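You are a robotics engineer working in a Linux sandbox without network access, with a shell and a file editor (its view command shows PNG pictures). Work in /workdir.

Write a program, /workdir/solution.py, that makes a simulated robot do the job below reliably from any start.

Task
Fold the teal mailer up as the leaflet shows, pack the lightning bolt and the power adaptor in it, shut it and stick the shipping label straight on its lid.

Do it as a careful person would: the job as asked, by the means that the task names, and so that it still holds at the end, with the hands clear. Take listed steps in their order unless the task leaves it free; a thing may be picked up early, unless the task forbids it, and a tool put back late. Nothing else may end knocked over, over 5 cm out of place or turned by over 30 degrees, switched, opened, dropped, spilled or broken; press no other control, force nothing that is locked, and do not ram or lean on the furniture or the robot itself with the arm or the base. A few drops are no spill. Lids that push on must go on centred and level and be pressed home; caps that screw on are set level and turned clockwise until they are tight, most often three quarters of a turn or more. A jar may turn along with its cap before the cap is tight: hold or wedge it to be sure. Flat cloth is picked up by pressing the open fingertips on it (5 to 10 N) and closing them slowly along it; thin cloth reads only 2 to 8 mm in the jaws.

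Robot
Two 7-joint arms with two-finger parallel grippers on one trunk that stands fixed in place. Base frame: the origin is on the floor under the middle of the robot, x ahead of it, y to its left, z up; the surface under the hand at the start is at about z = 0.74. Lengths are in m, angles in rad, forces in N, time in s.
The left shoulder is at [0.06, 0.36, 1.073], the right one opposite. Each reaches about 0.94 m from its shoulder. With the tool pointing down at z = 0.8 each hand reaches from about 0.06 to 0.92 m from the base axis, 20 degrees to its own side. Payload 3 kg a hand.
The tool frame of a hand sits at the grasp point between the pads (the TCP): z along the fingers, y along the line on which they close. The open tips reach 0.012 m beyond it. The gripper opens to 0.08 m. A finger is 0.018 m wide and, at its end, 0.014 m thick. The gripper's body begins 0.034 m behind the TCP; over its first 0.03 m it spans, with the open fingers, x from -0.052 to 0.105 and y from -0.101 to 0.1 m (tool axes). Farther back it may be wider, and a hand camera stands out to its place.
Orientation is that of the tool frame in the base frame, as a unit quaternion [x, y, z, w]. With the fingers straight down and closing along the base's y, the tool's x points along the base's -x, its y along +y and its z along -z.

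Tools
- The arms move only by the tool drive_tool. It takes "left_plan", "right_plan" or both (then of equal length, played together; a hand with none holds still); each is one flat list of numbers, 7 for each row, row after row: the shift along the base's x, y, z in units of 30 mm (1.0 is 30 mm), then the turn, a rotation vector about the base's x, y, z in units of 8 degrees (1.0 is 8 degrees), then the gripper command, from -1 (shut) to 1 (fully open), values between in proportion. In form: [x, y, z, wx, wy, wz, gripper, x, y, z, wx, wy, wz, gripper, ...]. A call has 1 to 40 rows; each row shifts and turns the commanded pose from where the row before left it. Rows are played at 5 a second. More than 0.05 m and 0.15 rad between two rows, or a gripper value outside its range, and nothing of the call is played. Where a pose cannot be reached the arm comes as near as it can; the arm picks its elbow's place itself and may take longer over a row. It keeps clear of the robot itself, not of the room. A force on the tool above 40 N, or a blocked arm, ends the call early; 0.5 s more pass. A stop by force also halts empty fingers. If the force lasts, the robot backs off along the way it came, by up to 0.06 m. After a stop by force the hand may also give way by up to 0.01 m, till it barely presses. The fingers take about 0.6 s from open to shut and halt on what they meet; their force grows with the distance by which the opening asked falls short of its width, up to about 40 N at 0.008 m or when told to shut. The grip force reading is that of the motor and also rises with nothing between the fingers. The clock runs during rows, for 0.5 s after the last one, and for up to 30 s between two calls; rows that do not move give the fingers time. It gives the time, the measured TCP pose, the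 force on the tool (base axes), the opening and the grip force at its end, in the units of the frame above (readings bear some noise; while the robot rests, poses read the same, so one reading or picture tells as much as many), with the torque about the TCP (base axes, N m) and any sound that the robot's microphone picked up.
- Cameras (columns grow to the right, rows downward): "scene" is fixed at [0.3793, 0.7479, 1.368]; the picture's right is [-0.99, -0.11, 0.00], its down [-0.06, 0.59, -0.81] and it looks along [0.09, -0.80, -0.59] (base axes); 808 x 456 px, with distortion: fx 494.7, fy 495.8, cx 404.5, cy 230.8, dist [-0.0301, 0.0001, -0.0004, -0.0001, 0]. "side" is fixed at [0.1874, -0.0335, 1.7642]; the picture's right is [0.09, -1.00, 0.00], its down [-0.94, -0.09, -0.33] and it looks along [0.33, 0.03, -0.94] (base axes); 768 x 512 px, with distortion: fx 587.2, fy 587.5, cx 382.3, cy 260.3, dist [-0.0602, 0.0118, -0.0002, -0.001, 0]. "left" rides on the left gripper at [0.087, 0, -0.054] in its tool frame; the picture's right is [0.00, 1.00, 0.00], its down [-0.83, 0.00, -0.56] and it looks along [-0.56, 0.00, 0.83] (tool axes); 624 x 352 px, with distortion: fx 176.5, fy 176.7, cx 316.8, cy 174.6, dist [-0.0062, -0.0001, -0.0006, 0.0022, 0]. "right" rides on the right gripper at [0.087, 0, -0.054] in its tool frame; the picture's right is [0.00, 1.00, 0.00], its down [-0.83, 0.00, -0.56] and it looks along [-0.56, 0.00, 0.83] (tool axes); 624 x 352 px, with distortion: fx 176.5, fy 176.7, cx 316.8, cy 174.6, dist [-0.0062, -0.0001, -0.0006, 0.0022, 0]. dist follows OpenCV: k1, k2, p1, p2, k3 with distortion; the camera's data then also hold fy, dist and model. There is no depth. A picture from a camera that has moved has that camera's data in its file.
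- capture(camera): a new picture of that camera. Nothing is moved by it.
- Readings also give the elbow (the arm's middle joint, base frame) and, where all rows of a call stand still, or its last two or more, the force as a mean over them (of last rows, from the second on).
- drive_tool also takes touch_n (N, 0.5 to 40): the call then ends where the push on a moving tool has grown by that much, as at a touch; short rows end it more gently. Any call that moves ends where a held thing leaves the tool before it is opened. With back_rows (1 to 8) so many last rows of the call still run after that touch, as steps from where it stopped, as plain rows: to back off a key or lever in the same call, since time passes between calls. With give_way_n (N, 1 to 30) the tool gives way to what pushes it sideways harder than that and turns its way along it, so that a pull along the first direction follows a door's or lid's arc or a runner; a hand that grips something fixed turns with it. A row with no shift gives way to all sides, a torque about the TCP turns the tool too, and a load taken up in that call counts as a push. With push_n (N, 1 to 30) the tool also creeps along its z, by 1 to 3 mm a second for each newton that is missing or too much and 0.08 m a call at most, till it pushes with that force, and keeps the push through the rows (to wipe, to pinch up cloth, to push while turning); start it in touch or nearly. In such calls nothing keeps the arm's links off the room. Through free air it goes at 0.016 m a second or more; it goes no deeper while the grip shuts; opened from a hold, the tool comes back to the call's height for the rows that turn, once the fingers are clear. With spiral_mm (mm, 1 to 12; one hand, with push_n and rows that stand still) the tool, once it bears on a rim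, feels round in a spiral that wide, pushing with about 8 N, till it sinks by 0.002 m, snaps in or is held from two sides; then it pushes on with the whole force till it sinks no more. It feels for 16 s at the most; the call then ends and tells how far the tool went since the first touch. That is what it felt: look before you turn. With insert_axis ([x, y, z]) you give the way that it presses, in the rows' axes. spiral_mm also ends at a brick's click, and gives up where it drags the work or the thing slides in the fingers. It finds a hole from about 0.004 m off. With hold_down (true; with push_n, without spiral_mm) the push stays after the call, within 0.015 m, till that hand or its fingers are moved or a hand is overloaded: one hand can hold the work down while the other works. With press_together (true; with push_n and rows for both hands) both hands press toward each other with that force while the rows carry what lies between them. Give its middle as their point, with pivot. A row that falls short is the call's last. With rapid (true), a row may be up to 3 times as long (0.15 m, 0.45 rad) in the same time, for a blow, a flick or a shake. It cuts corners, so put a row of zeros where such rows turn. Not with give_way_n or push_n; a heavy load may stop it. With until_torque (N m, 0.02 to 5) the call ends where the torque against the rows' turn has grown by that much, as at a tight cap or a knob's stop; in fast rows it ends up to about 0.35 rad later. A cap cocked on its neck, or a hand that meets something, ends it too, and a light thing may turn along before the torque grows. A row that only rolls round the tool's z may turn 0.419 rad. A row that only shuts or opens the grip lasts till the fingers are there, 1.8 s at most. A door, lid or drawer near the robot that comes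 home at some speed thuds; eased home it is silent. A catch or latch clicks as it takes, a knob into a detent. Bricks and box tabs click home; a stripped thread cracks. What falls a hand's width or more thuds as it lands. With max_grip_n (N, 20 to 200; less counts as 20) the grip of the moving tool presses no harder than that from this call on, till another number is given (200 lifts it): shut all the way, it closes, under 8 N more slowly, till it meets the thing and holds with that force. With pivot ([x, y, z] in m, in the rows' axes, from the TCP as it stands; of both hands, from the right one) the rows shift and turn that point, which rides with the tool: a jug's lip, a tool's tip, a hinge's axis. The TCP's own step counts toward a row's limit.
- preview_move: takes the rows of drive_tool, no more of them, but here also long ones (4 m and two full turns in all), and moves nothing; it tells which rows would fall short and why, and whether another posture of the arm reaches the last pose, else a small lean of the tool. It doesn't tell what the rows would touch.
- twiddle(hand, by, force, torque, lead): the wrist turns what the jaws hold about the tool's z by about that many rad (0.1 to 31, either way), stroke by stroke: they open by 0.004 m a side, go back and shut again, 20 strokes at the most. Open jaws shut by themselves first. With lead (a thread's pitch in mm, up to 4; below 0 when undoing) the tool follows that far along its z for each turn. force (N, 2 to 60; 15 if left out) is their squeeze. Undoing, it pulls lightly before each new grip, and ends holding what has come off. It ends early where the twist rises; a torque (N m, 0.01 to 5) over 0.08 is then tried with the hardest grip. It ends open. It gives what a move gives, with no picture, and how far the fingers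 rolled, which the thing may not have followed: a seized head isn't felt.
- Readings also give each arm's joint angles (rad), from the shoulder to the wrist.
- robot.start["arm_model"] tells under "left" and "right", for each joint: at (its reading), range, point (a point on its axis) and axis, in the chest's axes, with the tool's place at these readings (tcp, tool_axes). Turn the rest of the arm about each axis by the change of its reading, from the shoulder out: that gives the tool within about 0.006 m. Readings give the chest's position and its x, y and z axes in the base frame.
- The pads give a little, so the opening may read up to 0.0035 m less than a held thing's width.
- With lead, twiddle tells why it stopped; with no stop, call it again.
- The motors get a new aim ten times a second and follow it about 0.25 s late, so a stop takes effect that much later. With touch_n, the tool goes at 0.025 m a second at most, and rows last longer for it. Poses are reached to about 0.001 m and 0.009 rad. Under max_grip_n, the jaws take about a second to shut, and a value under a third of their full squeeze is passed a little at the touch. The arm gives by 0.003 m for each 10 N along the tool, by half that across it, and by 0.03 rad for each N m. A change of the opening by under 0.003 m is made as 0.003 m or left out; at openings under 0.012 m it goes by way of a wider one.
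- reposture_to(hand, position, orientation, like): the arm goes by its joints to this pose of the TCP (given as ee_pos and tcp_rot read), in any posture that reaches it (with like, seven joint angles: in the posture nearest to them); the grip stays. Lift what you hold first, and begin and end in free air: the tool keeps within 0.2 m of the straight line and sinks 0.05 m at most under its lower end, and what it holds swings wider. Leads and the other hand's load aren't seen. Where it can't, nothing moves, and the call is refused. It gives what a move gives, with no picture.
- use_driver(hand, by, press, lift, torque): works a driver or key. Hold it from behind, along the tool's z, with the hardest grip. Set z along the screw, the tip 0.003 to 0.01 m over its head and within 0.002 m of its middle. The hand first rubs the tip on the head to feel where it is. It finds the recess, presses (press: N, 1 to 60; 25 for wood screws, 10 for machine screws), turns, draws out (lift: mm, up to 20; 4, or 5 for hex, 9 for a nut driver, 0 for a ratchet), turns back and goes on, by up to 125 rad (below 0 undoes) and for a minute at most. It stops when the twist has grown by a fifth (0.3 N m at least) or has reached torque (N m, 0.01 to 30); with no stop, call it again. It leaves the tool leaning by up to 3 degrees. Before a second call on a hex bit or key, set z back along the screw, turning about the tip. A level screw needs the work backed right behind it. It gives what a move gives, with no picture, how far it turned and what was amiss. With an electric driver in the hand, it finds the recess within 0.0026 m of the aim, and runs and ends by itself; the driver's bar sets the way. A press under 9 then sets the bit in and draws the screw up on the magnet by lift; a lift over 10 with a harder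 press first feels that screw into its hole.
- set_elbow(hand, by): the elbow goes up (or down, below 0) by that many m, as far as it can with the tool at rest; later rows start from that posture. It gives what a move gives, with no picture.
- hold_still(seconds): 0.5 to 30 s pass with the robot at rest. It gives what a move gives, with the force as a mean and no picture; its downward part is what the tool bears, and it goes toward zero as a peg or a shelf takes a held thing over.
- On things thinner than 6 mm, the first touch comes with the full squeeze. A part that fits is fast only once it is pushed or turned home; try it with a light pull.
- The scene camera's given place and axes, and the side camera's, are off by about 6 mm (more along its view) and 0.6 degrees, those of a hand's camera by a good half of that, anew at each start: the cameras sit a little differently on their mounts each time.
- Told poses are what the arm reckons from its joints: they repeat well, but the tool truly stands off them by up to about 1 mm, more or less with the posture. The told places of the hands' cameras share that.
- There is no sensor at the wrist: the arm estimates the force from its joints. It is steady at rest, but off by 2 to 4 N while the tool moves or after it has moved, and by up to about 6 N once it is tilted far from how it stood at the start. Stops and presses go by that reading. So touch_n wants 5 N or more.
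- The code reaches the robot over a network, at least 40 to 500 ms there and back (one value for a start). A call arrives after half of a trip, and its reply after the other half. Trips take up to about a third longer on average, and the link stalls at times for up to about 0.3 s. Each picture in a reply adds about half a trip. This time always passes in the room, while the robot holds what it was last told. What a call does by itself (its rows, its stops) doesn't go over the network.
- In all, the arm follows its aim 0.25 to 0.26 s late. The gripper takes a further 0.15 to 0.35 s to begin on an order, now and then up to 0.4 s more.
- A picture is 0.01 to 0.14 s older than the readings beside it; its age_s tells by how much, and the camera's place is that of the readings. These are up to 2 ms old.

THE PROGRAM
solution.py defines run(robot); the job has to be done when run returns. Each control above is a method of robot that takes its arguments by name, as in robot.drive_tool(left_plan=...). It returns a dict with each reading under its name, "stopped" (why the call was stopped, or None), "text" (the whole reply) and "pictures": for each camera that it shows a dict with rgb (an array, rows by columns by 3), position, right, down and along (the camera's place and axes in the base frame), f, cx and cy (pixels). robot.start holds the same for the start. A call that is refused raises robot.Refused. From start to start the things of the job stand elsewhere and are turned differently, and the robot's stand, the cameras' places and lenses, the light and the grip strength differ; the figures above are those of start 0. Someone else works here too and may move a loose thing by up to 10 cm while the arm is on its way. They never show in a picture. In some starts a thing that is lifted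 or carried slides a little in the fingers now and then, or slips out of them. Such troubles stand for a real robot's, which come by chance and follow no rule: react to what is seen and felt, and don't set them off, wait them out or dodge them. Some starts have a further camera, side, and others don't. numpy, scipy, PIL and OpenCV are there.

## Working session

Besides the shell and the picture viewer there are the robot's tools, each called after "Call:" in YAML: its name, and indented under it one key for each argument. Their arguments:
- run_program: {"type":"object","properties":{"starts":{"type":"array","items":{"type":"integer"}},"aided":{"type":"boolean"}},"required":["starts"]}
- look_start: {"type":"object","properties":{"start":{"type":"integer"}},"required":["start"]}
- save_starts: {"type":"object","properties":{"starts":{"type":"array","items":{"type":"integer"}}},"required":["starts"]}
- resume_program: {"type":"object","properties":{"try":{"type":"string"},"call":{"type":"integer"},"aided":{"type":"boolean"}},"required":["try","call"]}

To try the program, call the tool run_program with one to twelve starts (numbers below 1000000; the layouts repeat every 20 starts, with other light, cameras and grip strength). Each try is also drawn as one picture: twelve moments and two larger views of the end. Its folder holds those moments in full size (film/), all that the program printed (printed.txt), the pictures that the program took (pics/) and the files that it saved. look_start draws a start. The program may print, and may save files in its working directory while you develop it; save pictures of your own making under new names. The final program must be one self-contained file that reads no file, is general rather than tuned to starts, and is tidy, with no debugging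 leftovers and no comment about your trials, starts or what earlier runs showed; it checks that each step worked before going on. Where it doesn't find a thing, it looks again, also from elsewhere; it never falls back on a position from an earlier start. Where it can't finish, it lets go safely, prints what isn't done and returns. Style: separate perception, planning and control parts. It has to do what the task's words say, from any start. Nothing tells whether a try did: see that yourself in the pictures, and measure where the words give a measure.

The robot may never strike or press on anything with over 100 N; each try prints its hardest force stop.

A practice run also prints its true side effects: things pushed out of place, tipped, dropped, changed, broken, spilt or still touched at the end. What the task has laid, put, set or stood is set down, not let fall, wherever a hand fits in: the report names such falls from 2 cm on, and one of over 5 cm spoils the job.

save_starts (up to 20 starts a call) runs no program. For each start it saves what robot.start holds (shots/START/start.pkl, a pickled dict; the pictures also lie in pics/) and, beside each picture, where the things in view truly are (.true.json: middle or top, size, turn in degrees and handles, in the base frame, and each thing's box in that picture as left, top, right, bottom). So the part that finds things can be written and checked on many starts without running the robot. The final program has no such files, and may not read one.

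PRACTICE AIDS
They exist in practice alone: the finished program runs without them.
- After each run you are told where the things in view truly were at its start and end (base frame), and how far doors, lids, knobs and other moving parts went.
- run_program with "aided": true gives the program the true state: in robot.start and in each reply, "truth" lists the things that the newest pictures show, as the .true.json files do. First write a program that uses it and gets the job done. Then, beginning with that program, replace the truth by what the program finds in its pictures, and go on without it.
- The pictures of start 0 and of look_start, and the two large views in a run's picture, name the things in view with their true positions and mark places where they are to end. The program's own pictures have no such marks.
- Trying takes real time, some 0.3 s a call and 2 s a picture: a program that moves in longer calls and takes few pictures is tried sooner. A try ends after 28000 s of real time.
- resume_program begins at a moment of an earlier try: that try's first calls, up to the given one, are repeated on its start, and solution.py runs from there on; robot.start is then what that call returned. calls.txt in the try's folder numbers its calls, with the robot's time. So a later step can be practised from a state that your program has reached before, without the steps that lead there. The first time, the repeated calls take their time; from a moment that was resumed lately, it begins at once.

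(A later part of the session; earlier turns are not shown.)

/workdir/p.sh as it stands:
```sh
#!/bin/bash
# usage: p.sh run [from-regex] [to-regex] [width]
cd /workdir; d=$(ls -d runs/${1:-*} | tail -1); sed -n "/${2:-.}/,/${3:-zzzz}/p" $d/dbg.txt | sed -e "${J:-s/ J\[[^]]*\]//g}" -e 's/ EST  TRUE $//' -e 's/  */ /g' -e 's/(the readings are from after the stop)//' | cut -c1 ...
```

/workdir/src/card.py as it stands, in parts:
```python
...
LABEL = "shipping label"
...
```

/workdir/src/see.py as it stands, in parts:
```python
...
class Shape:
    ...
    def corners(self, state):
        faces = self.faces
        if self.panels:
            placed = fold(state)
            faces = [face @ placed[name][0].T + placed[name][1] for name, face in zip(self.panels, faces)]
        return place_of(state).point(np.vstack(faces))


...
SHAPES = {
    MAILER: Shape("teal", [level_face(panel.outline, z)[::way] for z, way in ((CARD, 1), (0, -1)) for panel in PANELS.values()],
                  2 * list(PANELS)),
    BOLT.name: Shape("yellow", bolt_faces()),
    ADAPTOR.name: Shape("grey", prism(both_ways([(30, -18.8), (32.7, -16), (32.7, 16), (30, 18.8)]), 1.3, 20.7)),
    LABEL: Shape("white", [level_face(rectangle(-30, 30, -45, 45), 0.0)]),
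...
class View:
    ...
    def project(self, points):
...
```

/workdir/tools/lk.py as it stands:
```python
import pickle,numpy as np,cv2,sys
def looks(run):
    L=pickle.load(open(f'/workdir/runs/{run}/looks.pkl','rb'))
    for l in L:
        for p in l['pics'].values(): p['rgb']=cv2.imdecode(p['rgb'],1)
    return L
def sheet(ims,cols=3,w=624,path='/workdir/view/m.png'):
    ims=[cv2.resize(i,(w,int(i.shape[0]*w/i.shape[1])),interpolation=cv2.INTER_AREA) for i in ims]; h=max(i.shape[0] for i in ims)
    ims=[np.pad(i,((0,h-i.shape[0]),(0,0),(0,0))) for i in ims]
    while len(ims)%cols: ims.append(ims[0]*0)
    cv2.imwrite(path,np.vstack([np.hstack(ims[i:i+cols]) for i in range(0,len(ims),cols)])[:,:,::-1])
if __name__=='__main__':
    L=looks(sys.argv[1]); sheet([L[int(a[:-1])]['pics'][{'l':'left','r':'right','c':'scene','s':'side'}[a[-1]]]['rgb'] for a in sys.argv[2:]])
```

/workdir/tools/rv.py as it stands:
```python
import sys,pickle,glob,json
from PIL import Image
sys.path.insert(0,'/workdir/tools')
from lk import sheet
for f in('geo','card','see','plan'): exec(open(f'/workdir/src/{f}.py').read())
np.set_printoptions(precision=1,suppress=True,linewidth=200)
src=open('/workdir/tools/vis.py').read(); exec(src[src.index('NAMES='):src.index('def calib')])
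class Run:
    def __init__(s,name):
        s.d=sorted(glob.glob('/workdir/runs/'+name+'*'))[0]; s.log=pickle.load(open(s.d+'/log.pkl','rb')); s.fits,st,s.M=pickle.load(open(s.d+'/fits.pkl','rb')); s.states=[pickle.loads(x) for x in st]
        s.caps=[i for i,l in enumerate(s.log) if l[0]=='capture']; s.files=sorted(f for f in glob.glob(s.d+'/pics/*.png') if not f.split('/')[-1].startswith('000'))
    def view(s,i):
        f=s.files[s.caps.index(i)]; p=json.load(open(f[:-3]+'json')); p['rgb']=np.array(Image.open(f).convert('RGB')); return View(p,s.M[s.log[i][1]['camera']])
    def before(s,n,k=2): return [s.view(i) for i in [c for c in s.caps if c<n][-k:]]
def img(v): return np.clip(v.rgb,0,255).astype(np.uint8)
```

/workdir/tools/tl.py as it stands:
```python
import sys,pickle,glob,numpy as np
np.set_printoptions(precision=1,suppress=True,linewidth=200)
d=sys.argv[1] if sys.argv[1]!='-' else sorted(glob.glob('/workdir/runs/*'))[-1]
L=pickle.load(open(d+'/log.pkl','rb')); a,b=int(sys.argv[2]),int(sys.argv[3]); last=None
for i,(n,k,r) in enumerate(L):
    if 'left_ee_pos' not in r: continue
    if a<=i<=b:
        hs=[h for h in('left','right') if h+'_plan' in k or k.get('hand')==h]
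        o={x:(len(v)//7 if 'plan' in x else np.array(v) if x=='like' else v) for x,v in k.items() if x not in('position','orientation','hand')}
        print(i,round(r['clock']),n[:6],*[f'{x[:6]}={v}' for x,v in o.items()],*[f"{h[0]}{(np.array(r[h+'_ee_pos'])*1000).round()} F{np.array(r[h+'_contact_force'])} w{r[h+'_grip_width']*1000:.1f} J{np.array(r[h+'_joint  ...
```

Call:
run_program:
  starts: [0,5,9,10,13,17]
  aided: true

```text
start 0: the program ran to its end; ended at 1030 s after 521 calls; force stops 1, the hardest at 40 N; side effects: none; picture: runs/074_start0/film.png
truly, at the start (base frame, m): teal mailer middle [0.535, 0.075, 0.741], turned 140.0 degrees; lightning bolt middle [0.68, 0.281, 0.748], turned 112.0 degrees; teal mailer inside top [0.533, 0.072, 0.743], turned 140.0 degrees; power adaptor middle [0.425, 0.298, 0.751], turned 123.0 degrees; shipping label middle [0.483, -0.34, 0.815], turned -65.0 degrees; teal mailer left lid wing middle [0.502, -0.126, 0.741], turned to 0.0 degrees (shut 90.0, open 0.0); label feeder middle [0.518, -0.324, 0.777], turned -65.0 degrees; teal mailer left back ear middle [0.567, -0.065, 0.741], turned to 0.0 degrees (shut 90.0, open 0.0); teal mailer lid middle [0.422, -0.058, 0.741], turned to -0.0 degrees (shut 90.0, open 0.0); teal mailer tuck flap middle [0.368, -0.121, 0.741], turned to -0.0 degrees (shut 90.0, open 0.0); teal mailer back wall middle [0.478, 0.008, 0.741], turned to -0.0 degrees (shut 90.0, open 0.0); teal mailer right front ear middle [0.504, 0.216, 0.741], turned to -0.0 degrees (shut 90.0, open 0.0); teal mailer left outer wall middle [0.63, -0.006, 0.741], turned to -0.0 degrees (shut 90.0, open 0.0); teal mailer left wall top middle [0.657, -0.029, 0.741], turned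 to 0.0 degrees (shut 90.0, open 0.0); teal mailer right wall top middle [0.414, 0.179, 0.741], turned to 0.0 degrees (shut 90.0, open 0.0); teal mailer left inner wall middle [0.683, -0.051, 0.741], turned to 0.0 degrees (shut 90.0, open 0.0)
truly, at the end (base frame, m): teal mailer middle [0.49, 0.003, 0.741], turned -94.0 degrees; lightning bolt middle [0.488, 0.027, 0.751], turned 129.0 degrees; teal mailer inside top [0.494, 0.003, 0.743], turned -94.0 degrees; power adaptor middle [0.479, -0.034, 0.754], turned 175.0 degrees; shipping label middle [0.494, -0.021, 0.806], turned -95.0 degrees; teal mailer left wall top middle [0.497, 0.093, 0.805], turned to 86.5 degrees (shut 90.0, open 0.0); teal mailer right wall top middle [0.484, -0.087, 0.805], turned to 90.2 degrees (shut 90.0, open 0.0); teal mailer left lid wing middle [0.497, 0.083, 0.781], turned to 93.7 degrees (shut 90.0, open 0.0); teal mailer right lid wing middle [0.485, -0.078, 0.781], turned to 91.9 degrees (shut 90.0, open 0.0); teal mailer left outer wall middle [0.497, 0.097, 0.773], turned to 89.6 degrees (shut 90.0, open 0.0); teal mailer left inner wall middle [0.497, 0.089, 0.774], turned to 92.8 degrees (shut 90.0, open 0.0); teal mailer right outer wall middle [0.483, -0.09, 0.773], turned to 89.6 degrees (shut 90.0, open 0.0); teal mailer left front ear middle [0.466, 0.095, 0.772], turned to 89.5 degrees (shut 90.0, open 0.0); teal mailer right inner wall middle [0.484, -0.083, 0.773], turned to 89.1 degrees (shut 90.0, open 0.0); teal mailer right back ear middle [0.515, -0.089, 0.771], turned to 89.5 degrees (shut 90.0, open 0.0); teal mailer left back ear middle [0.528, 0.091, 0.771], turned to 89.5 degrees (shut 90.0, open 0.0)
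truly, parts that move: teal mailer left lid wing turns from 90 (shut) to 0 (open) degrees: 0 at the start, -35 to 162.5 on the way, 93.7 at the end; teal mailer left back ear turns from 90 (shut) to 0 (open) degrees: 0 at the start, -17.7 to 154.7 on the way, 89.5 at the end; teal mailer lid turns from 90 (shut) to 0 (open) degrees: -0 at the start, -0 to 89.8 on the way, 89.8 at the end; teal mailer tuck flap turns from 90 (shut) to 0 (open) degrees: -0 at the start, -2.3 to 119.4 on the way, 89.9 at the end; teal mailer back wall turns from 90 (shut) to 0 (open) degrees: -0 at the start, -0.3 to 144.3 on the way, 90.6 at the end; teal mailer right front ear turns from 90 (shut) to 0 (open) degrees: -0 at the start, -15.9 to 141.7 on the way, 89.5 at the end; teal mailer left outer wall turns from 90 (shut) to 0 (open) degrees: -0 at the start, -0 to 90.5 on the way, 89.6 at the end; teal mailer left wall top turns from 90 (shut) to 0 (open) degrees: 0 at the start, -0.3 to 89.3 on the way, 86.5 at the end
Trouble in creasing the right wing: stopped in row 3 (left hand): the force on the tool passed its limit at 40 N (the readings are from after the stop)
Trouble in laying the label on: a hand fell short of its pose
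Trouble in laying the label on: a hand fell short of its pose
Trouble in laying the label on: a hand fell short of its pose
Trouble in laying the label on: a hand fell short of its pose

start 5: the program ran to its end; ended at 312 s after 174 calls; force stops 4, the hardest at 51 N; side effects: none; picture: runs/074_start5/film.png
truly, at the start (base frame, m): teal mailer middle [0.54, -0.007, 0.741], turned -116.0 degrees; lightning bolt middle [0.521, 0.299, 0.748], turned -13.0 degrees; teal mailer inside top [0.543, -0.009, 0.743], turned -116.0 degrees; power adaptor middle [0.666, 0.254, 0.751], turned -8.0 degrees; shipping label middle [0.763, -0.259, 0.815], turned -127.0 degrees; teal mailer left front ear middle [0.511, 0.134, 0.741], turned to -0.0 degrees (shut 90.0, open 0.0); teal mailer left inner wall middle [0.623, 0.168, 0.741], turned to 0.0 degrees (shut 90.0, open 0.0); teal mailer left wall top middle [0.609, 0.137, 0.741], turned to 0.0 degrees (shut 90.0, open 0.0); teal mailer right back ear middle [0.568, -0.148, 0.741], turned to 0.0 degrees (shut 90.0, open 0.0); teal mailer left outer wall middle [0.594, 0.106, 0.741], turned to -0.0 degrees (shut 90.0, open 0.0); teal mailer right lid wing middle [0.652, -0.177, 0.741], turned to 0.0 degrees (shut 90.0, open 0.0); teal mailer right inner wall middle [0.456, -0.182, 0.741], turned to 0.0 degrees (shut 90.0, open 0.0); teal mailer right wall top middle [0.471, -0.151, 0.741], turned to 0.0 degrees (shut 90.0, open 0.0); teal mailer right outer wall middle [0.486, -0.12, 0.741], turned to -0.0 degrees (shut 90.0, open 0.0); teal mailer front wall middle [0.46, 0.031, 0.741], turned to 0.0 degrees (shut 90.0, open 0.0); label feeder middle [0.794, -0.282, 0.777], turned -127.0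 degrees
truly, at the end (base frame, m): teal mailer middle [0.425, -0.002, 0.757], turned -96.0 degrees; lightning bolt middle [0.699, 0.341, 0.748], turned 0.0 degrees; teal mailer inside top [0.429, -0.002, 0.757], turned -96.0 degrees; power adaptor middle [0.666, 0.254, 0.751], turned -8.0 degrees; shipping label middle [0.763, -0.259, 0.815], turned -127.0 degrees; teal mailer left front ear middle [0.377, 0.119, 0.801], turned to 1.1 degrees (shut 90.0, open 0.0); teal mailer right front ear middle [0.351, -0.109, 0.801], turned to -0.0 degrees (shut 90.0, open 0.0); teal mailer left inner wall middle [0.446, 0.191, 0.758], turned to -0.0 degrees (shut 90.0, open 0.0); teal mailer left wall top middle [0.442, 0.157, 0.758], turned to 0.0 degrees (shut 90.0, open 0.0); teal mailer right inner wall middle [0.403, -0.195, 0.757], turned to -0.0 degrees (shut 90.0, open 0.0); teal mailer right wall top middle [0.407, -0.161, 0.757], turned to -0.0 degrees (shut 90.0, open 0.0); teal mailer left outer wall middle [0.438, 0.122, 0.757], turned to 0.7 degrees (shut 90.0, open 0.0); teal mailer right outer wall middle [0.411, -0.126, 0.757], turned to 0.0 degrees (shut 90.0, open 0.0); teal mailer front wall middle [0.363, 0.005, 0.802], turned to 60.7 degrees (shut 90.0, open 0.0); teal mailer right back ear middle [0.496, -0.125, 0.742], turned to 1.0 degrees (shut 90.0, open 0.0); teal mailer left back ear middle [0.521, 0.103, 0.742], turned to -0.1 degrees (shut 90.0, open 0.0)
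truly, parts that move: teal mailer left front ear turns from 90 (shut) to 0 (open) degrees: -0 at the start, -0 to 1.1 on the way, 1.1 at the end; teal mailer left inner wall turns from 90 (shut) to 0 (open) degrees: 0 at the start, 0 to 0 on the way, -0 at the end; teal mailer left wall top turns from 90 (shut) to 0 (open) degrees: 0 at the start, 0 to 0 on the way, 0 at the end; teal mailer right back ear turns from 90 (shut) to 0 (open) degrees: 0 at the start, 0 to 1 on the way, 1 at the end; teal mailer left outer wall turns from 90 (shut) to 0 (open) degrees: -0 at the start, -0.1 to 0.7 on the way, 0.7 at the end; teal mailer right lid wing turns from 90 (shut) to 0 (open) degrees: 0 at the start, 0 to 0.6 on the way, 0.6 at the end; teal mailer right inner wall turns from 90 (shut) to 0 (open) degrees: 0 at the start, 0 to 0 on the way, -0 at the end; teal mailer right wall top turns from 90 (shut) to 0 (open) degrees: 0 at the start, 0 to 0 on the way, -0 at the end
Trouble in raising the back wall: stopped in row 2 (right hand): the force on the tool passed its limit at 40 N (the readings are from after the stop)
Trouble in raising the back wall: stopped in row 2 (left hand): the force on the tool passed its limit at 40 N (the readings are from after the stop)
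Trouble in raising the back wall: the mailer has moved
Trouble in raising the back wall: the mailer has moved
NOT DONE raising the back wall

start 9: the program ran to its end; ended at 1039 s after 485 calls; force stops 3, the hardest at 40 N; side effects: none; picture: runs/074_start9/film.png
truly, at the start (base frame, m): teal mailer middle [0.474, 0.078, 0.741], turned -106.0 degrees; lightning bolt middle [0.694, 0.335, 0.748], turned -28.0 degrees; teal mailer inside top [0.478, 0.076, 0.743], turned -106.0 degrees; power adaptor middle [0.455, 0.388, 0.751], turned 0.0 degrees; shipping label middle [0.652, -0.192, 0.815], turned -104.0 degrees; teal mailer left inner wall middle [0.527, 0.264, 0.741], turned to 0.0 degrees (shut 90.0, open 0.0); label feeder middle [0.689, -0.201, 0.777], turned -104.0 degrees; teal mailer right back ear middle [0.526, -0.057, 0.741], turned to 0.0 degrees (shut 90.0, open 0.0); teal mailer right lid wing middle [0.613, -0.072, 0.741], turned to 0.0 degrees (shut 90.0, open 0.0); teal mailer left wall top middle [0.518, 0.231, 0.741], turned to 0.0 degrees (shut 90.0, open 0.0); teal mailer right inner wall middle [0.421, -0.109, 0.741], turned to 0.0 degrees (shut 90.0, open 0.0); teal mailer right wall top middle [0.43, -0.076, 0.741], turned to 0.0 degrees (shut 90.0, open 0.0); teal mailer right outer wall middle [0.44, -0.043, 0.741], turned to -0.0 degrees (shut 90.0, open 0.0); teal mailer left outer wall middle [0.508, 0.198, 0.741], turned to -0.0 degrees (shut 90.0, open 0.0); teal mailer left front ear middle [0.422, 0.212, 0.741], turned to -0.0 degrees (shut 90.0, open 0.0); teal mailer lid middle [0.642, 0.03, 0.741], turned to -0.0 degrees (shut 90.0, open 0.0)
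truly, at the end (base frame, m): teal mailer middle [0.472, 0.004, 0.741], turned -91.0 degrees; lightning bolt middle [0.468, 0.028, 0.751], turned -51.0 degrees; teal mailer inside top [0.476, 0.004, 0.743], turned -91.0 degrees; power adaptor middle [0.458, -0.032, 0.754], turned -1.0 degrees; shipping label middle [0.468, -0.019, 0.804], turned -90.0 degrees; teal mailer left wall top middle [0.474, 0.094, 0.805], turned to 86.4 degrees (shut 90.0, open 0.0); teal mailer right wall top middle [0.471, -0.086, 0.805], turned to 89.3 degrees (shut 90.0, open 0.0); teal mailer left lid wing middle [0.475, 0.084, 0.779], turned to 94.6 degrees (shut 90.0, open 0.0); teal mailer right lid wing middle [0.472, -0.077, 0.779], turned to 91.0 degrees (shut 90.0, open 0.0); teal mailer left outer wall middle [0.474, 0.098, 0.773], turned to 89.6 degrees (shut 90.0, open 0.0); teal mailer left inner wall middle [0.474, 0.09, 0.774], turned to 92.9 degrees (shut 90.0, open 0.0); teal mailer right outer wall middle [0.471, -0.089, 0.773], turned to 89.6 degrees (shut 90.0, open 0.0); teal mailer right inner wall middle [0.471, -0.082, 0.774], turned to 90.0 degrees (shut 90.0, open 0.0); teal mailer left front ear middle [0.442, 0.095, 0.772], turned to 89.5 degrees (shut 90.0, open 0.0); teal mailer left back ear middle [0.505, 0.094, 0.771], turned to 89.5 degrees (shut 90.0, open 0.0); teal mailer right back ear middle [0.502, -0.087, 0.771], turned to 89.5 degrees (shut 90.0, open 0.0)
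truly, parts that move: teal mailer left inner wall turns from 90 (shut) to 0 (open) degrees: 0 at the start, 0 to 119 on the way, 92.9 at the end; teal mailer right back ear turns from 90 (shut) to 0 (open) degrees: 0 at the start, -15.9 to 150.8 on the way, 89.5 at the end; teal mailer right lid wing turns from 90 (shut) to 0 (open) degrees: 0 at the start, -0.4 to 157.6 on the way, 91 at the end; teal mailer left wall top turns from 90 (shut) to 0 (open) degrees: 0 at the start, -0.3 to 89 on the way, 86.4 at the end; teal mailer right inner wall turns from 90 (shut) to 0 (open) degrees: 0 at the start, 0 to 103.6 on the way, 90 at the end; teal mailer right wall top turns from 90 (shut) to 0 (open) degrees: 0 at the start, -0.2 to 98.2 on the way, 89.3 at the end; teal mailer right outer wall turns from 90 (shut) to 0 (open) degrees: -0 at the start, -2.3 to 90.4 on the way, 89.6 at the end; teal mailer left outer wall turns from 90 (shut) to 0 (open) degrees: -0 at the start, -0.1 to 90.4 on the way, 89.6 at the end
Trouble in rolling the right side: an ear has not stayed in

start 10: the program ran to its end; ended at 961 s after 524 calls; force stops 0; side effects: none; picture: runs/074_start10/film.png
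truly, at the start (base frame, m): teal mailer middle [0.324, 0.005, 0.741], turned -91.0 degrees; lightning bolt middle [0.31, 0.346, 0.748], turned -87.0 degrees; teal mailer inside top [0.328, 0.005, 0.743], turned -91.0 degrees; power adaptor middle [0.51, 0.253, 0.751], turned -113.0 degrees; shipping label middle [0.478, -0.296, 0.815], turned -114.0 degrees; mailer leaflet middle [0.776, -0.063, 0.873], turned -89.0 degrees; teal mailer left inner wall middle [0.328, 0.2, 0.741], turned to 0.0 degrees (shut 90.0, open 0.0); teal mailer right lid wing middle [0.497, -0.103, 0.741], turned to 0.0 degrees (shut 90.0, open 0.0); teal mailer left lid wing middle [0.501, 0.107, 0.741], turned to 0.0 degrees (shut 90.0, open 0.0); teal mailer left back ear middle [0.413, 0.119, 0.741], turned to 0.0 degrees (shut 90.0, open 0.0); teal mailer tuck flap middle [0.581, 0.0, 0.741], turned to -0.0 degrees (shut 90.0, open 0.0); teal mailer left wall top middle [0.327, 0.165, 0.741], turned to 0.0 degrees (shut 90.0, open 0.0); teal mailer lid middle [0.498, 0.002, 0.741], turned to -0.0 degrees (shut 90.0, open 0.0); label feeder middle [0.512, -0.311, 0.777], turned -114.0 degrees; teal mailer left outer wall middle [0.327, 0.13, 0.741], turned to -0.0 degrees (shut 90.0, open 0.0); teal mailer right back ear middle [0.408, -0.111, 0.741], turned to 0.0 degrees (shut 90.0, open 0.0)
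truly, at the end (base frame, m): teal mailer middle [0.471, 0.004, 0.741], turned -91.0 degrees; lightning bolt middle [0.469, 0.031, 0.751], turned -48.0 degrees; teal mailer inside top [0.475, 0.003, 0.743], turned -91.0 degrees; power adaptor middle [0.464, -0.033, 0.754], turned -2.0 degrees; shipping label middle [0.48, -0.14, 0.74], turned 106.0 degrees; teal mailer right wall top middle [0.469, -0.087, 0.805], turned to 89.6 degrees (shut 90.0, open 0.0); teal mailer left wall top middle [0.473, 0.094, 0.805], turned to 86.8 degrees (shut 90.0, open 0.0); teal mailer right lid wing middle [0.471, -0.077, 0.779], turned to 94.3 degrees (shut 90.0, open 0.0); teal mailer right outer wall middle [0.469, -0.09, 0.773], turned to 89.6 degrees (shut 90.0, open 0.0); teal mailer left lid wing middle [0.474, 0.085, 0.779], turned to 92.5 degrees (shut 90.0, open 0.0); teal mailer left outer wall middle [0.473, 0.097, 0.773], turned to 89.6 degrees (shut 90.0, open 0.0); teal mailer right inner wall middle [0.47, -0.083, 0.774], turned to 89.7 degrees (shut 90.0, open 0.0); teal mailer left inner wall middle [0.473, 0.09, 0.774], turned to 92.6 degrees (shut 90.0, open 0.0); teal mailer right back ear middle [0.5, -0.087, 0.771], turned to 89.5 degrees (shut 90.0, open 0.0); teal mailer right front ear middle [0.438, -0.086, 0.772], turned to 89.5 degrees (shut 90.0, open 0.0); teal mailer left front ear middle [0.441, 0.094, 0.772], turned to 89.5 degrees (shut 90.0, open 0.0)
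truly, parts that move: teal mailer left inner wall turns from 90 (shut) to 0 (open) degrees: 0 at the start, 0 to 120.8 on the way, 92.6 at the end; teal mailer right lid wing turns from 90 (shut) to 0 (open) degrees: 0 at the start, -0.3 to 163.1 on the way, 94.3 at the end; teal mailer left lid wing turns from 90 (shut) to 0 (open) degrees: 0 at the start, -36.9 to 163.8 on the way, 92.5 at the end; teal mailer left back ear turns from 90 (shut) to 0 (open) degrees: 0 at the start, -16.8 to 152.7 on the way, 89.5 at the end; teal mailer tuck flap turns from 90 (shut) to 0 (open) degrees: -0 at the start, -1.3 to 118.8 on the way, 88.3 at the end; teal mailer left wall top turns from 90 (shut) to 0 (open) degrees: 0 at the start, -0.3 to 89.3 on the way, 86.8 at the end; teal mailer lid turns from 90 (shut) to 0 (open) degrees: -0 at the start, -0.2 to 91.3 on the way, 91.3 at the end; teal mailer left outer wall turns from 90 (shut) to 0 (open) degrees: -0 at the start, -0.2 to 90.4 on the way, 89.6 at the end
Trouble in packing the lightning bolt: a hand fell short of its pose
Trouble in laying the label on: the label is not between the jaws
Trouble in laying the label on: the shipping label is nowhere to be seen
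Trouble in laying the label on: the shipping label is nowhere to be seen
Trouble in laying the label on: the shipping label is nowhere to be seen
Trouble in laying the label on: the shipping label is nowhere to be seen
NOT DONE laying the label on

start 13: the program ran to its end; ended at 891 s after 447 calls; force stops 1, the hardest at 40 N; side effects: order label is still touched; picture: runs/074_start13/film.png
truly, at the start (base frame, m): teal mailer middle [0.335, -0.046, 0.741], turned -76.0 degrees; lightning bolt middle [0.588, 0.245, 0.748], turned 178.0 degrees; teal mailer inside top [0.339, -0.045, 0.743], turned -76.0 degrees; power adaptor middle [0.417, 0.265, 0.751], turned 141.0 degrees; shipping label middle [0.457, -0.395, 0.815], turned -69.0 degrees; label feeder middle [0.492, -0.381, 0.777], turned -69.0 degrees; teal mailer left lid wing middle [0.48, 0.097, 0.741], turned to 0.0 degrees (shut 90.0, open 0.0); pink neon reel middle [0.775, 0.33, 0.758], turned 12.0 degrees; teal mailer right lid wing middle [0.529, -0.108, 0.741], turned to 0.0 degrees (shut 90.0, open 0.0); teal mailer right back ear middle [0.446, -0.138, 0.741], turned to 0.0 degrees (shut 90.0, open 0.0); teal mailer right inner wall middle [0.38, -0.235, 0.741], turned to 0.0 degrees (shut 90.0, open 0.0); teal mailer tuck flap middle [0.585, 0.014, 0.741], turned to -0.0 degrees (shut 90.0, open 0.0); teal mailer right wall top middle [0.372, -0.202, 0.741], turned to 0.0 degrees (shut 90.0, open 0.0); teal mailer left back ear middle [0.392, 0.086, 0.741], turned to 0.0 degrees (shut 90.0, open 0.0); teal mailer right outer wall middle [0.364, -0.168, 0.741], turned to -0.0 degrees (shut 90.0, open 0.0); teal mailer lid middle [0.505, -0.005, 0.741],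 turned to -0.0 degrees (shut 90.0, open 0.0)
truly, at the end (base frame, m): teal mailer middle [0.473, 0.009, 0.741], turned -91.0 degrees; lightning bolt middle [0.471, 0.032, 0.751], turned 134.0 degrees; teal mailer inside top [0.477, 0.009, 0.743], turned -91.0 degrees; power adaptor middle [0.465, -0.028, 0.754], turned 178.0 degrees; shipping label middle [0.452, -0.387, 1.025], turned -59.0 degrees; teal mailer left wall top middle [0.474, 0.099, 0.805], turned to 86.8 degrees (shut 90.0, open 0.0); label feeder middle [0.493, -0.381, 0.777], turned -69.0 degrees; teal mailer left lid wing middle [0.474, 0.089, 0.781], turned to 94.4 degrees (shut 90.0, open 0.0); teal mailer left outer wall middle [0.474, 0.102, 0.773], turned to 89.6 degrees (shut 90.0, open 0.0); teal mailer left inner wall middle [0.474, 0.095, 0.774], turned to 92.5 degrees (shut 90.0, open 0.0); teal mailer left front ear middle [0.442, 0.099, 0.772], turned to 89.5 degrees (shut 90.0, open 0.0); teal mailer left back ear middle [0.505, 0.098, 0.771], turned to 89.5 degrees (shut 90.0, open 0.0); teal mailer lid middle [0.473, 0.009, 0.804], turned to 89.2 degrees (shut 90.0, open 0.0); teal mailer tuck flap middle [0.419, 0.009, 0.776], turned to 90.4 degrees (shut 90.0, open 0.0); teal mailer front wall middle [0.416, 0.009, 0.773], turned to 89.2 degrees (shut 90.0, open 0.0); teal mailer back wall middle [0.529, 0.008, 0.773], turned to 91.2 degrees (shut 90.0, open 0.0)
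truly, parts that move: teal mailer left lid wing turns from 90 (shut) to 0 (open) degrees: 0 at the start, -44.2 to 163.8 on the way, 94.4 at the end; teal mailer right lid wing turns from 90 (shut) to 0 (open) degrees: 0 at the start, -0.5 to 159.1 on the way, 91.5 at the end; teal mailer right back ear turns from 90 (shut) to 0 (open) degrees: 0 at the start, -13.6 to 147.2 on the way, 89.5 at the end; teal mailer right inner wall turns from 90 (shut) to 0 (open) degrees: 0 at the start, -0.1 to 90.2 on the way, 88.1 at the end; teal mailer tuck flap turns from 90 (shut) to 0 (open) degrees: -0 at the start, -1 to 120.4 on the way, 90.4 at the end; teal mailer right wall top turns from 90 (shut) to 0 (open) degrees: 0 at the start, -0.3 to 96.9 on the way, 91.2 at the end; teal mailer left back ear turns from 90 (shut) to 0 (open) degrees: 0 at the start, -13.6 to 153.9 on the way, 89.5 at the end; teal mailer right outer wall turns from 90 (shut) to 0 (open) degrees: -0 at the start, -2.2 to 89.8 on the way, 89.6 at the end
Trouble in laying the label on: the label is not between the jaws
Trouble in laying the label on: it found no way there; nothing moved
Trouble in looking: it found no way there; nothing moved
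Trouble in looking: it found no way there; nothing moved
NOT DONE laying the label on

start 17: the program ran to its end; ended at 911 s after 466 calls; force stops 3, the hardest at 40 N; side effects: none; picture: runs/074_start17/film.png
truly, at the start (base frame, m): teal mailer middle [0.439, 0.071, 0.741], turned -49.0 degrees; lightning bolt middle [0.438, 0.399, 0.748], turned -108.0 degrees; teal mailer inside top [0.442, 0.074, 0.743], turned -49.0 degrees; power adaptor middle [0.325, 0.44, 0.751], turned 154.0 degrees; shipping label middle [0.464, -0.241, 0.815], turned -62.0 degrees; teal mailer left lid wing middle [0.502, 0.265, 0.741], turned to 0.0 degrees (shut 90.0, open 0.0); teal mailer tuck flap middle [0.634, 0.24, 0.741], turned to -0.0 degrees (shut 90.0, open 0.0); label feeder middle [0.497, -0.224, 0.777], turned -62.0 degrees; teal mailer left back ear middle [0.429, 0.215, 0.741], turned to 0.0 degrees (shut 90.0, open 0.0); teal mailer right inner wall middle [0.566, -0.075, 0.741], turned to 0.0 degrees (shut 90.0, open 0.0); teal mailer lid middle [0.571, 0.186, 0.741], turned to -0.0 degrees (shut 90.0, open 0.0); teal mailer right wall top middle [0.544, -0.05, 0.741], turned to 0.0 degrees (shut 90.0, open 0.0); teal mailer right outer wall middle [0.521, -0.023, 0.741], turned to -0.0 degrees (shut 90.0, open 0.0); teal mailer right back ear middle [0.58, 0.041, 0.741], turned to 0.0 degrees (shut 90.0, open 0.0); teal mailer right front ear middle [0.449, -0.072, 0.741], turned to -0.0 degrees (shut 90.0, open 0.0); teal mailer back wall middle [0.506, 0.129, 0.741], turned to -0.0 degrees (shut 90.0, open 0.0)
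truly, at the end (base frame, m): teal mailer middle [0.497, 0.005, 0.741], turned -93.0 degrees; lightning bolt middle [0.495, 0.029, 0.751], turned -48.0 degrees; teal mailer inside top [0.501, 0.005, 0.743], turned -93.0 degrees; power adaptor middle [0.488, -0.034, 0.754], turned 177.0 degrees; shipping label middle [0.499, -0.02, 0.806], turned -93.0 degrees; teal mailer left wall top middle [0.501, 0.095, 0.805], turned to 87.8 degrees (shut 90.0, open 0.0); teal mailer right wall top middle [0.492, -0.085, 0.805], turned to 90.1 degrees (shut 90.0, open 0.0); label feeder middle [0.497, -0.224, 0.777], turned -63.0 degrees; teal mailer left lid wing middle [0.502, 0.086, 0.781], turned to 92.1 degrees (shut 90.0, open 0.0); teal mailer right lid wing middle [0.493, -0.076, 0.781], turned to 92.5 degrees (shut 90.0, open 0.0); teal mailer left outer wall middle [0.501, 0.098, 0.773], turned to 89.6 degrees (shut 90.0, open 0.0); teal mailer right outer wall middle [0.492, -0.088, 0.773], turned to 89.6 degrees (shut 90.0, open 0.0); teal mailer left inner wall middle [0.501, 0.091, 0.774], turned to 91.5 degrees (shut 90.0, open 0.0); teal mailer right inner wall middle [0.492, -0.081, 0.774], turned to 89.2 degrees (shut 90.0, open 0.0); teal mailer left front ear middle [0.47, 0.097, 0.772], turned to 89.5 degrees (shut 90.0, open 0.0); teal mailer right back ear middle [0.523, -0.087, 0.771], turned to 89.5 degrees (shut 90.0, open 0.0)
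truly, parts that move: teal mailer left lid wing turns from 90 (shut) to 0 (open) degrees: 0 at the start, -36.7 to 159.2 on the way, 92.1 at the end; teal mailer tuck flap turns from 90 (shut) to 0 (open) degrees: -0 at the start, -0.8 to 119.5 on the way, 89.9 at the end; teal mailer left back ear turns from 90 (shut) to 0 (open) degrees: 0 at the start, -12.8 to 149.8 on the way, 89.5 at the end; teal mailer right inner wall turns from 90 (shut) to 0 (open) degrees: 0 at the start, 0 to 99.7 on the way, 89.2 at the end; teal mailer lid turns from 90 (shut) to 0 (open) degrees: -0 at the start, -0 to 89.8 on the way, 89.7 at the end; teal mailer right wall top turns from 90 (shut) to 0 (open) degrees: 0 at the start, -0.1 to 98.9 on the way, 90.1 at the end; teal mailer right outer wall turns from 90 (shut) to 0 (open) degrees: -0 at the start, -2.2 to 90.4 on the way, 89.6 at the end; teal mailer right back ear turns from 90 (shut) to 0 (open) degrees: 0 at the start, -12.8 to 151.5 on the way, 89.5 at the end
```

```bash
cd /workdir; for s in 10 13; do ./p.sh 074_start$s 'label on 0' 'label on 1' 150| grep -v look; done; ./p.sh 074_start0 'label on 0' 'pressing' 200 | grep -v 'look\|confirm'; ./p.sh 074_start9 'label on 0' 'zzz' 130 | grep -v 'look'
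```

```text
803 #416 ==== laying the label on 0:
803 #416 label heading 0 0.18 [-2.1 0.8 2.4 2.9 -1.7 1. 0.3]:
809 #420 label [0.3 1. 0. ] [-113.7 0. 0. ]: sup 1.00 at(478,-295,-114) err(-0.1,1.4,0.3)
812 #423 label [ 0.5 -1.2 0. ] [-113.7 0. 0. ]: sup 0.99 at(477,-295,-114) err(-1.4,1.4,0.3)
814 #424 at label: r[286.5 -22.1 95.2] w53.9 F[ 0.2 -1.9 0.9] box[ 0. -1. 1.] -91/0 b=91 f=89 lw=92 l=91 rw=94 t=88
823 #429 label [0. 0.5 1.3] [-90.1 -53.1 5.6]: sup 0.53 at(482,-19,-90) err(0.7,-0.8,0.9)
823 #429 TROUBLE the label is not between the jaws: l[-229.9 -3.9 329.3] w0.0 F[ 0.5 -0.7 -0.5] r[ 21.8 -21.5 184.7] w0.2 F[ 0.6 -0.9 -0.6] box[ 0. -1
829 #435 ==== laying the label on 1:
819 #416 ==== laying the label on 0:
819 #416 label heading 0 0.17 [ 0.7 -0.6 -1.1 2.6 -2.7 -0.2 0.3]:
833 #421 label [-1.3 -1.1 0. ] [-68.4 0. 0. ]: sup 0.96 at(457,-395,-68) err(-0.3,0.3,0.6)
836 #424 label [-0.6 -0.1 0. ] [-68.6 0. 0. ]: sup 0.94 at(456,-394,-69) err(-0.6,0.8,0.4)
838 #425 at label: r[416.4 -47.4 94.6] w54.1 F[-0.1 -0.8 1. ] box[-1. -3. 1.] -91/0 b=91 f=89 lw=94 l=89 rw=92 t=90
853 #430 label [15.4 6.1 17.1] [-108.7 -38.8 7.4]: sup 0.10 at(500,-30,-109) err(0.4,-12.4,-17.7)
853 #430 TROUBLE the label is not between the jaws: l[-228.7 -2.9 328.7] w0.0 F[-0.6 1.6 -0.3] r[ 23.8 -19.7 184.5] w7.4 F[ 0.6 -2.4 1. ] box[-1. -3. 
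867 #437 ==== laying the label on 1:
863 #434 ==== laying the label on 0:
863 #434 label heading 0 0.21 [-2.2 1.4 1.7 2.9 -1.7 0.6 -1.1]:
872 #436 TROUBLE a hand fell short of its pose: l[-229.6 -14.3 330.2] w0.0 F[ 1.4 -0.9 0. ] r[354. -2.2 260.1] w54.0 F[0.8 1. 0.4] box[-1. 6. 1.] -94/0 b=91 f=90 lw=94 l=90 rw=92 t=90
876 #441 ==== laying the label on 1:
876 #441 label heading 0 0.19 [-2.1 1.7 1.7 2.9 -1.8 0.9 -1.2]:
884 #443 TROUBLE a hand fell short of its pose: l[-229.7 -16.5 329.8] w0.0 F[ 2. 0.3 -1.3] r[354.5 -4.3 261.3] w54.0 F[ 1.4 2.1 -0.2] box[-1. 4. 1.] -94/0 b=91 f=90 lw=94 l=90 rw=92 t=90
889 #448 ==== laying the label on 2:
889 #448 label heading 0 0.19 [-2.2 1.3 1.7 2.9 -1.7 0.5 -1.1]:
896 #450 TROUBLE a hand fell short of its pose: l[-229.2 -16.2 330. ] w0.0 F[ 0.8 -0.5 0.8] r[354.3 -5.3 260.7] w54.0 F[1. 2.1 0.5] box[-1. 2. 1.] -94/0 b=91 f=90 lw=94 l=90 rw=92 t=90
901 #455 ==== laying the label on 3:
901 #455 label heading 0 0.19 [-2.2 1.3 1.7 2.9 -1.7 0.5 -1.1]:
909 #457 TROUBLE a hand fell short of its pose: l[-229.5 -16.1 330. ] w0.0 F[0.8 0.6 0.1] r[355.4 -6.5 257.7] w54.3 F[ 2. 1.9 -0.7] box[-1. 2. 1.] -94/0 b=91 f=90 lw=94 l=90 rw=92 t=90
913 #462 ==== laying the label on 4:
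913 #462 label heading 0 0.18 [ 1. -1.4 -1.4 2.9 -1.7 0.6 -1.1]:
929 #468 label [-0.5 -1.4 0. ] [-64.7 0. 0. ]: sup 0.96 at(482,-340,-65) err(-0.8,-0.1,0.3)
932 #471 label [-0.2 -0.8 0. ] [-64.6 0. 0. ]: sup 1.00 at(481,-340,-65) err(-1.6,-0.3,0.4)
935 #472 at label: r[357.3 -16.3 94.8] w53.6 F[-0.7 1.8 -1.3] box[-1. 1. 1.] -94/0 b=91 f=90 lw=94 l=90 rw=92 t=90
945 #477 label [-1.3 1.6 -0.4] [-92.1 -41.1 2.4]: sup 0.58 at(499,-21,-92) err(-6.7,2.7,2.9)
955 #479 laid: r[ 21.1 -38.3 91.9] w0.0 F[ 1.5 0.2 -0.6] box[-2. -0. 1.] -94/0 b=91 f=90 lw=94 l=90 rw=92 t=90
963 #481 pinned: r[ 21.4 -38.2 91.8] w0.0 F[ 2.6 0.4 -1.7] l[23.1 31.8 81.1] w0.0 F[-0.4 -4.2 9.9] box[-2. -0. 1.] -94/0 b=91 f=90 lw=94 l=90 rw=92 t=90
984 #490 ==== pressing the label on 0:
917 #427 ==== laying the label on 0:
917 #427 label heading 0 0.19 [ 2.1 -1.2 -1.4 2.3 -2.1 1.4 0.1]:
931 #432 label [-1.1 0.8 0. ] [-104.3 0. 0. ]: sup 1.00 at(651,-192,-104) err(-1.1,-0.0,-0.3)
934 #435 label [-0.4 -0.7 0. ] [-104.3 0. 0. ]: sup 0.92 at(650,-191,-104) err(-1.7,0.5,-0.3)
938 #436 at label: r[183.7 146.6 95.4] w53.6 F[-2.7 2.3 0.1] box[-1. -1. 1.] -91/0 b=91 f=89 lw=95 l=91 rw=91 t=88
947 #441 label [-4. 0.2 -0.3] [-94.4 -47.9 -2.9]: sup 0.77 at(481,-17,-94) err(1.3,2.5,-3.4)
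956 #443 laid: r[ 24. -38.2 92.1] w0.4 F[-2. 2.5 0.6] box[-1. -1. 1.] -91/0 b=91 f=89 lw=95 l=91 rw=91 t=88
964 #445 pinned: r[ 23.9 -37.5 92. ] w0.4 F[-2.6 5.6 -1. ] l[22.7 32.8 80.6] w0.0 F[-2.7 -2.6 9.9] box[-1. -1. 1.] -91/0 b=91 f=89
988 #454 ==== pressing the label on 0:
988 #457 label [ 1.7 -4.2 0. ] [-88.7 0. 0. ]: sup 0.90 at(467,-22,-89) err(-0.6,-2.8,1.3)
998 #460 dab: r[ 7.4 26.7 77.5] w0.0 F[1.8 0.4 8.3] box[-1. -0. 1.] -91/0 b=91 f=89 lw=95 l=92 rw=91 t=88
1003 #463 dab: r[39.3 28.8 77.7] w0.0 F[0.5 0.6 7.8] box[-1. -0. 1.] -91/0 b=91 f=89 lw=95 l=92 rw=91 t=88
1008 #466 dab: r[ 7.9 6.1 76.6] w0.0 F[2.1 1.3 7.4] box[-1. -0. 1.] -91/0 b=91 f=89 lw=95 l=92 rw=91 t=88
1013 #469 dab: r[40.8 7.4 76.9] w0.0 F[-0.6 1.6 6.8] box[-1. -0. 1.] -91/0 b=91 f=89 lw=95 l=92 rw=91 t=88
1018 #472 dab: r[ 8.7 -15.8 75.7] w0.0 F[0.9 0.6 7.4] box[-1. -0. 1.] -91/0 b=91 f=89 lw=95 l=92 rw=91 t=88
1023 #475 dab: r[ 41.4 -13.9 75.7] w0.0 F[1.5 0.7 8.1] box[-1. -0. 1.] -91/0 b=91 f=89 lw=95 l=92 rw=91 t=88
1028 #478 dab: r[ 10.3 -36.8 74.7] w0.0 F[1.7 2.6 6.9] box[-1. -0. 1.] -91/0 b=91 f=89 lw=95 l=92 rw=91 t=88
1033 #481 dab: r[ 41.9 -35.7 74.8] w0.0 F[2. 1.6 7.9] box[-1. -0. 1.] -91/0 b=91 f=89 lw=95 l=92 rw=91 t=88
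1037 #486 end: l[-184.9 -4.3 329.8] w0.0 F[-1.1 -2.3 -1.2] r[184.7 4. 331. ] w0.0 F[-1.7 2.5 -0.3] box[-1. -0. 1.] -91/0 b=91 f=89
```

```bash
cd /workdir; python3 tools/tl.py runs/074_start13 424 440 | grep -v 'hold_s\|captur' | cut -c1-230; cat > /tmp/e.py <<'E'
exec(open('/workdir/tools/rv.py').read())
ims=[]
for n,k in(('074_start13',430),('074_start10',429),('074_start9',441)):
    R=Run(n); v=R.before(k,1)[0]; f=[f for f in R.fits if f[0]==k][0]; P=v.project(SHAPES[LABEL].corners(f[3])).mean(0).astype(int); print(P)
    ims.append(cv2.resize(img(v)[40:200,220:420],(500,400),interpolation=cv2.INTER_CUBIC))
sheet(ims,3,400)
E
python3 /tmp/e.py
```

```text
424 838 drive_ right_=5 r[ 423. -407.  835.] F[-0.8  0.1  1. ] w54.1 J[ 1.  -1.2 -2.1  2.7 -2.7  0.3 -0.7] 
425 844 drive_ right_=2 r[ 423. -407.  834.] F[-2.  -0.3  0.9] w6.9 J[ 1.  -1.2 -2.1  2.7 -2.7  0.3 -0.7] 
426 849 drive_ right_=23 r[ 447. -398.  933.] F[-1.7 -0.3  0.2] w7.0 J[ 1.  -1.  -1.7  2.8 -2.3  0.2 -0.7] 
427 853 drive_ right_=9 r[456. -15. 924.] F[-2.4 -0.6  1. ] w7.4 J[ 2.5 -1.1 -1.6  2.5 -2.1  1.5  0.5] 
430 856 drive_ right_=4 r[454. -14. 925.] F[-1.5 -1.1  0.4] w19.0 J[ 2.5 -1.1 -1.6  2.5 -2.1  1.5  0.5] 
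431 858 drive_ right_=5 r[378. -14. 990.] F[-1.6  0.3 -0.8] w19.0 J[ 2.5 -1.1 -1.3  2.7 -1.9  1.6  0.5] 
432 859 drive_ left_p=2 right_=2 l[ 477.  194. 1071.] F[ 1.2 -0.8  0. ] w0.0 J[-1.4  1.3  1.9  2.4 -0.9  1.3 -0.5] r[ 377.  -14. 1060.] F[-0.9  0.   0.3] w15.8 J[ 2.4 -1.1 -1.1  2.6 -1.8  1.7  0.4] 
433 867 repost like=[-1.3  1.4  1.9  2.4 -1.   1.3 -0.5] r[ 476. -177. 1070.] F[-1.7  0.  -0.6] w8.6 J[-1.4  1.3  1.9  2.4 -1.   1.3 -0.5] 
437 873 drive_ left_p=2 right_=2 l[ 474.  237. 1070.] F[ 1.2  0.  -0.7] w0.0 J[-1.5  1.4  2.   2.4 -0.9  1.3 -0.6] r[ 476. -177. 1070.] F[-1.9  0.  -0.4] w54.2 J[-1.4  1.3  1.9  2.4 -1.   1.3 -0.5] 
438 879 repost like=[ 0.6 -0.6 -1.1  2.6 -2.7 -0.2  0.3] r[ 438. -401. 1033.] F[-0.9 -1.3  0.6] w54.2 J[ 0.6 -0.6 -1.1  2.6 -2.6 -0.2  0.1] 
439 880 drive_ right_=2 r[ 420. -408.  953.] F[-1.6 -0.2  0.5] w54.2 J[ 0.8 -0.8 -1.5  2.8 -2.6 -0.  -0.2] 
[324 197]
[319 194]
[320 191]
```

View /workdir/view/m.png

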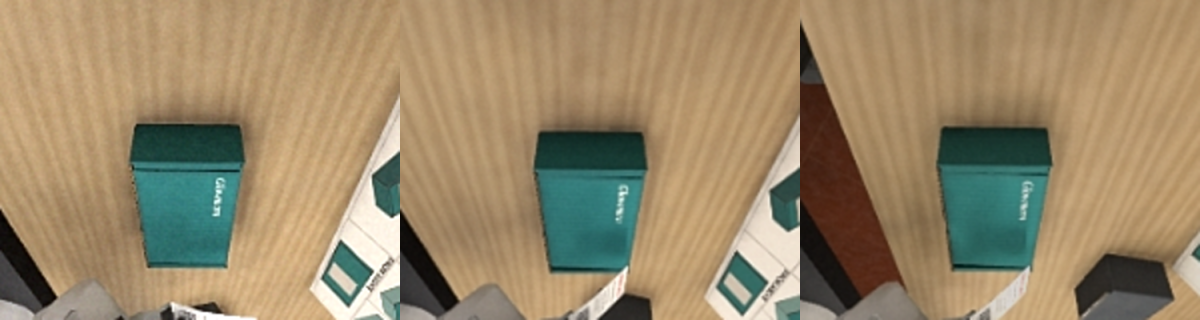

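```bash
cd /workdir; cat > /tmp/e.py <<'E'
exec(open('/workdir/tools/rv.py').read())
ims=[]
for n,k in(('074_start13',430),('074_start9',441)):
    R=Run(n); v=R.before(k,1)[0]
    ims.append(cv2.resize(img(v)[160:250,270:382],(500,400),interpolation=cv2.INTER_CUBIC))
R=Run('074_start13'); v=R.view(434); print(R.log[434][1]); ims.append(cv2.resize(img(v)[130:330,190:440],(500,400),interpolation=cv2.INTER_CUBIC))
sheet(ims,3,400)
for n in ('074_start13','074_start9','074_start10','074_start0','074_start17'):
    R=Run(n)
    for f in R.fits:
        if f[2]==LABEL and f[1].startswith('label'): t=f[4][LABEL]; print(n,f[0],{k:t[k] for k in t if k in('centre','yaw','tilt','size')})
    i=[f[0] for f in R.fits if f[2]==LABEL and f[1].startswith('label')][1]; print([(round(R.log[k][2]['clock'],1),R.log[k][2]['right_grip_width'],R.log[k][2]['right_grip_force']) for k in (i,i+1,i+2)])
E
python3 /tmp/e.py | cut -c1-200
```

```text
Traceback (most recent call last):
  File "/tmp/e.py", line 6, in <module>
    R=Run('074_start13'); v=R.view(434); print(R.log[434][1]); ims.append(cv2.resize(img(v)[130:330,190:440],(500,400),interpolation=cv2.INTER_CUBIC))
                            ~~~~~~^^^^^
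  File "<string>", line 13, in view
ValueError: 434 is not in list
```

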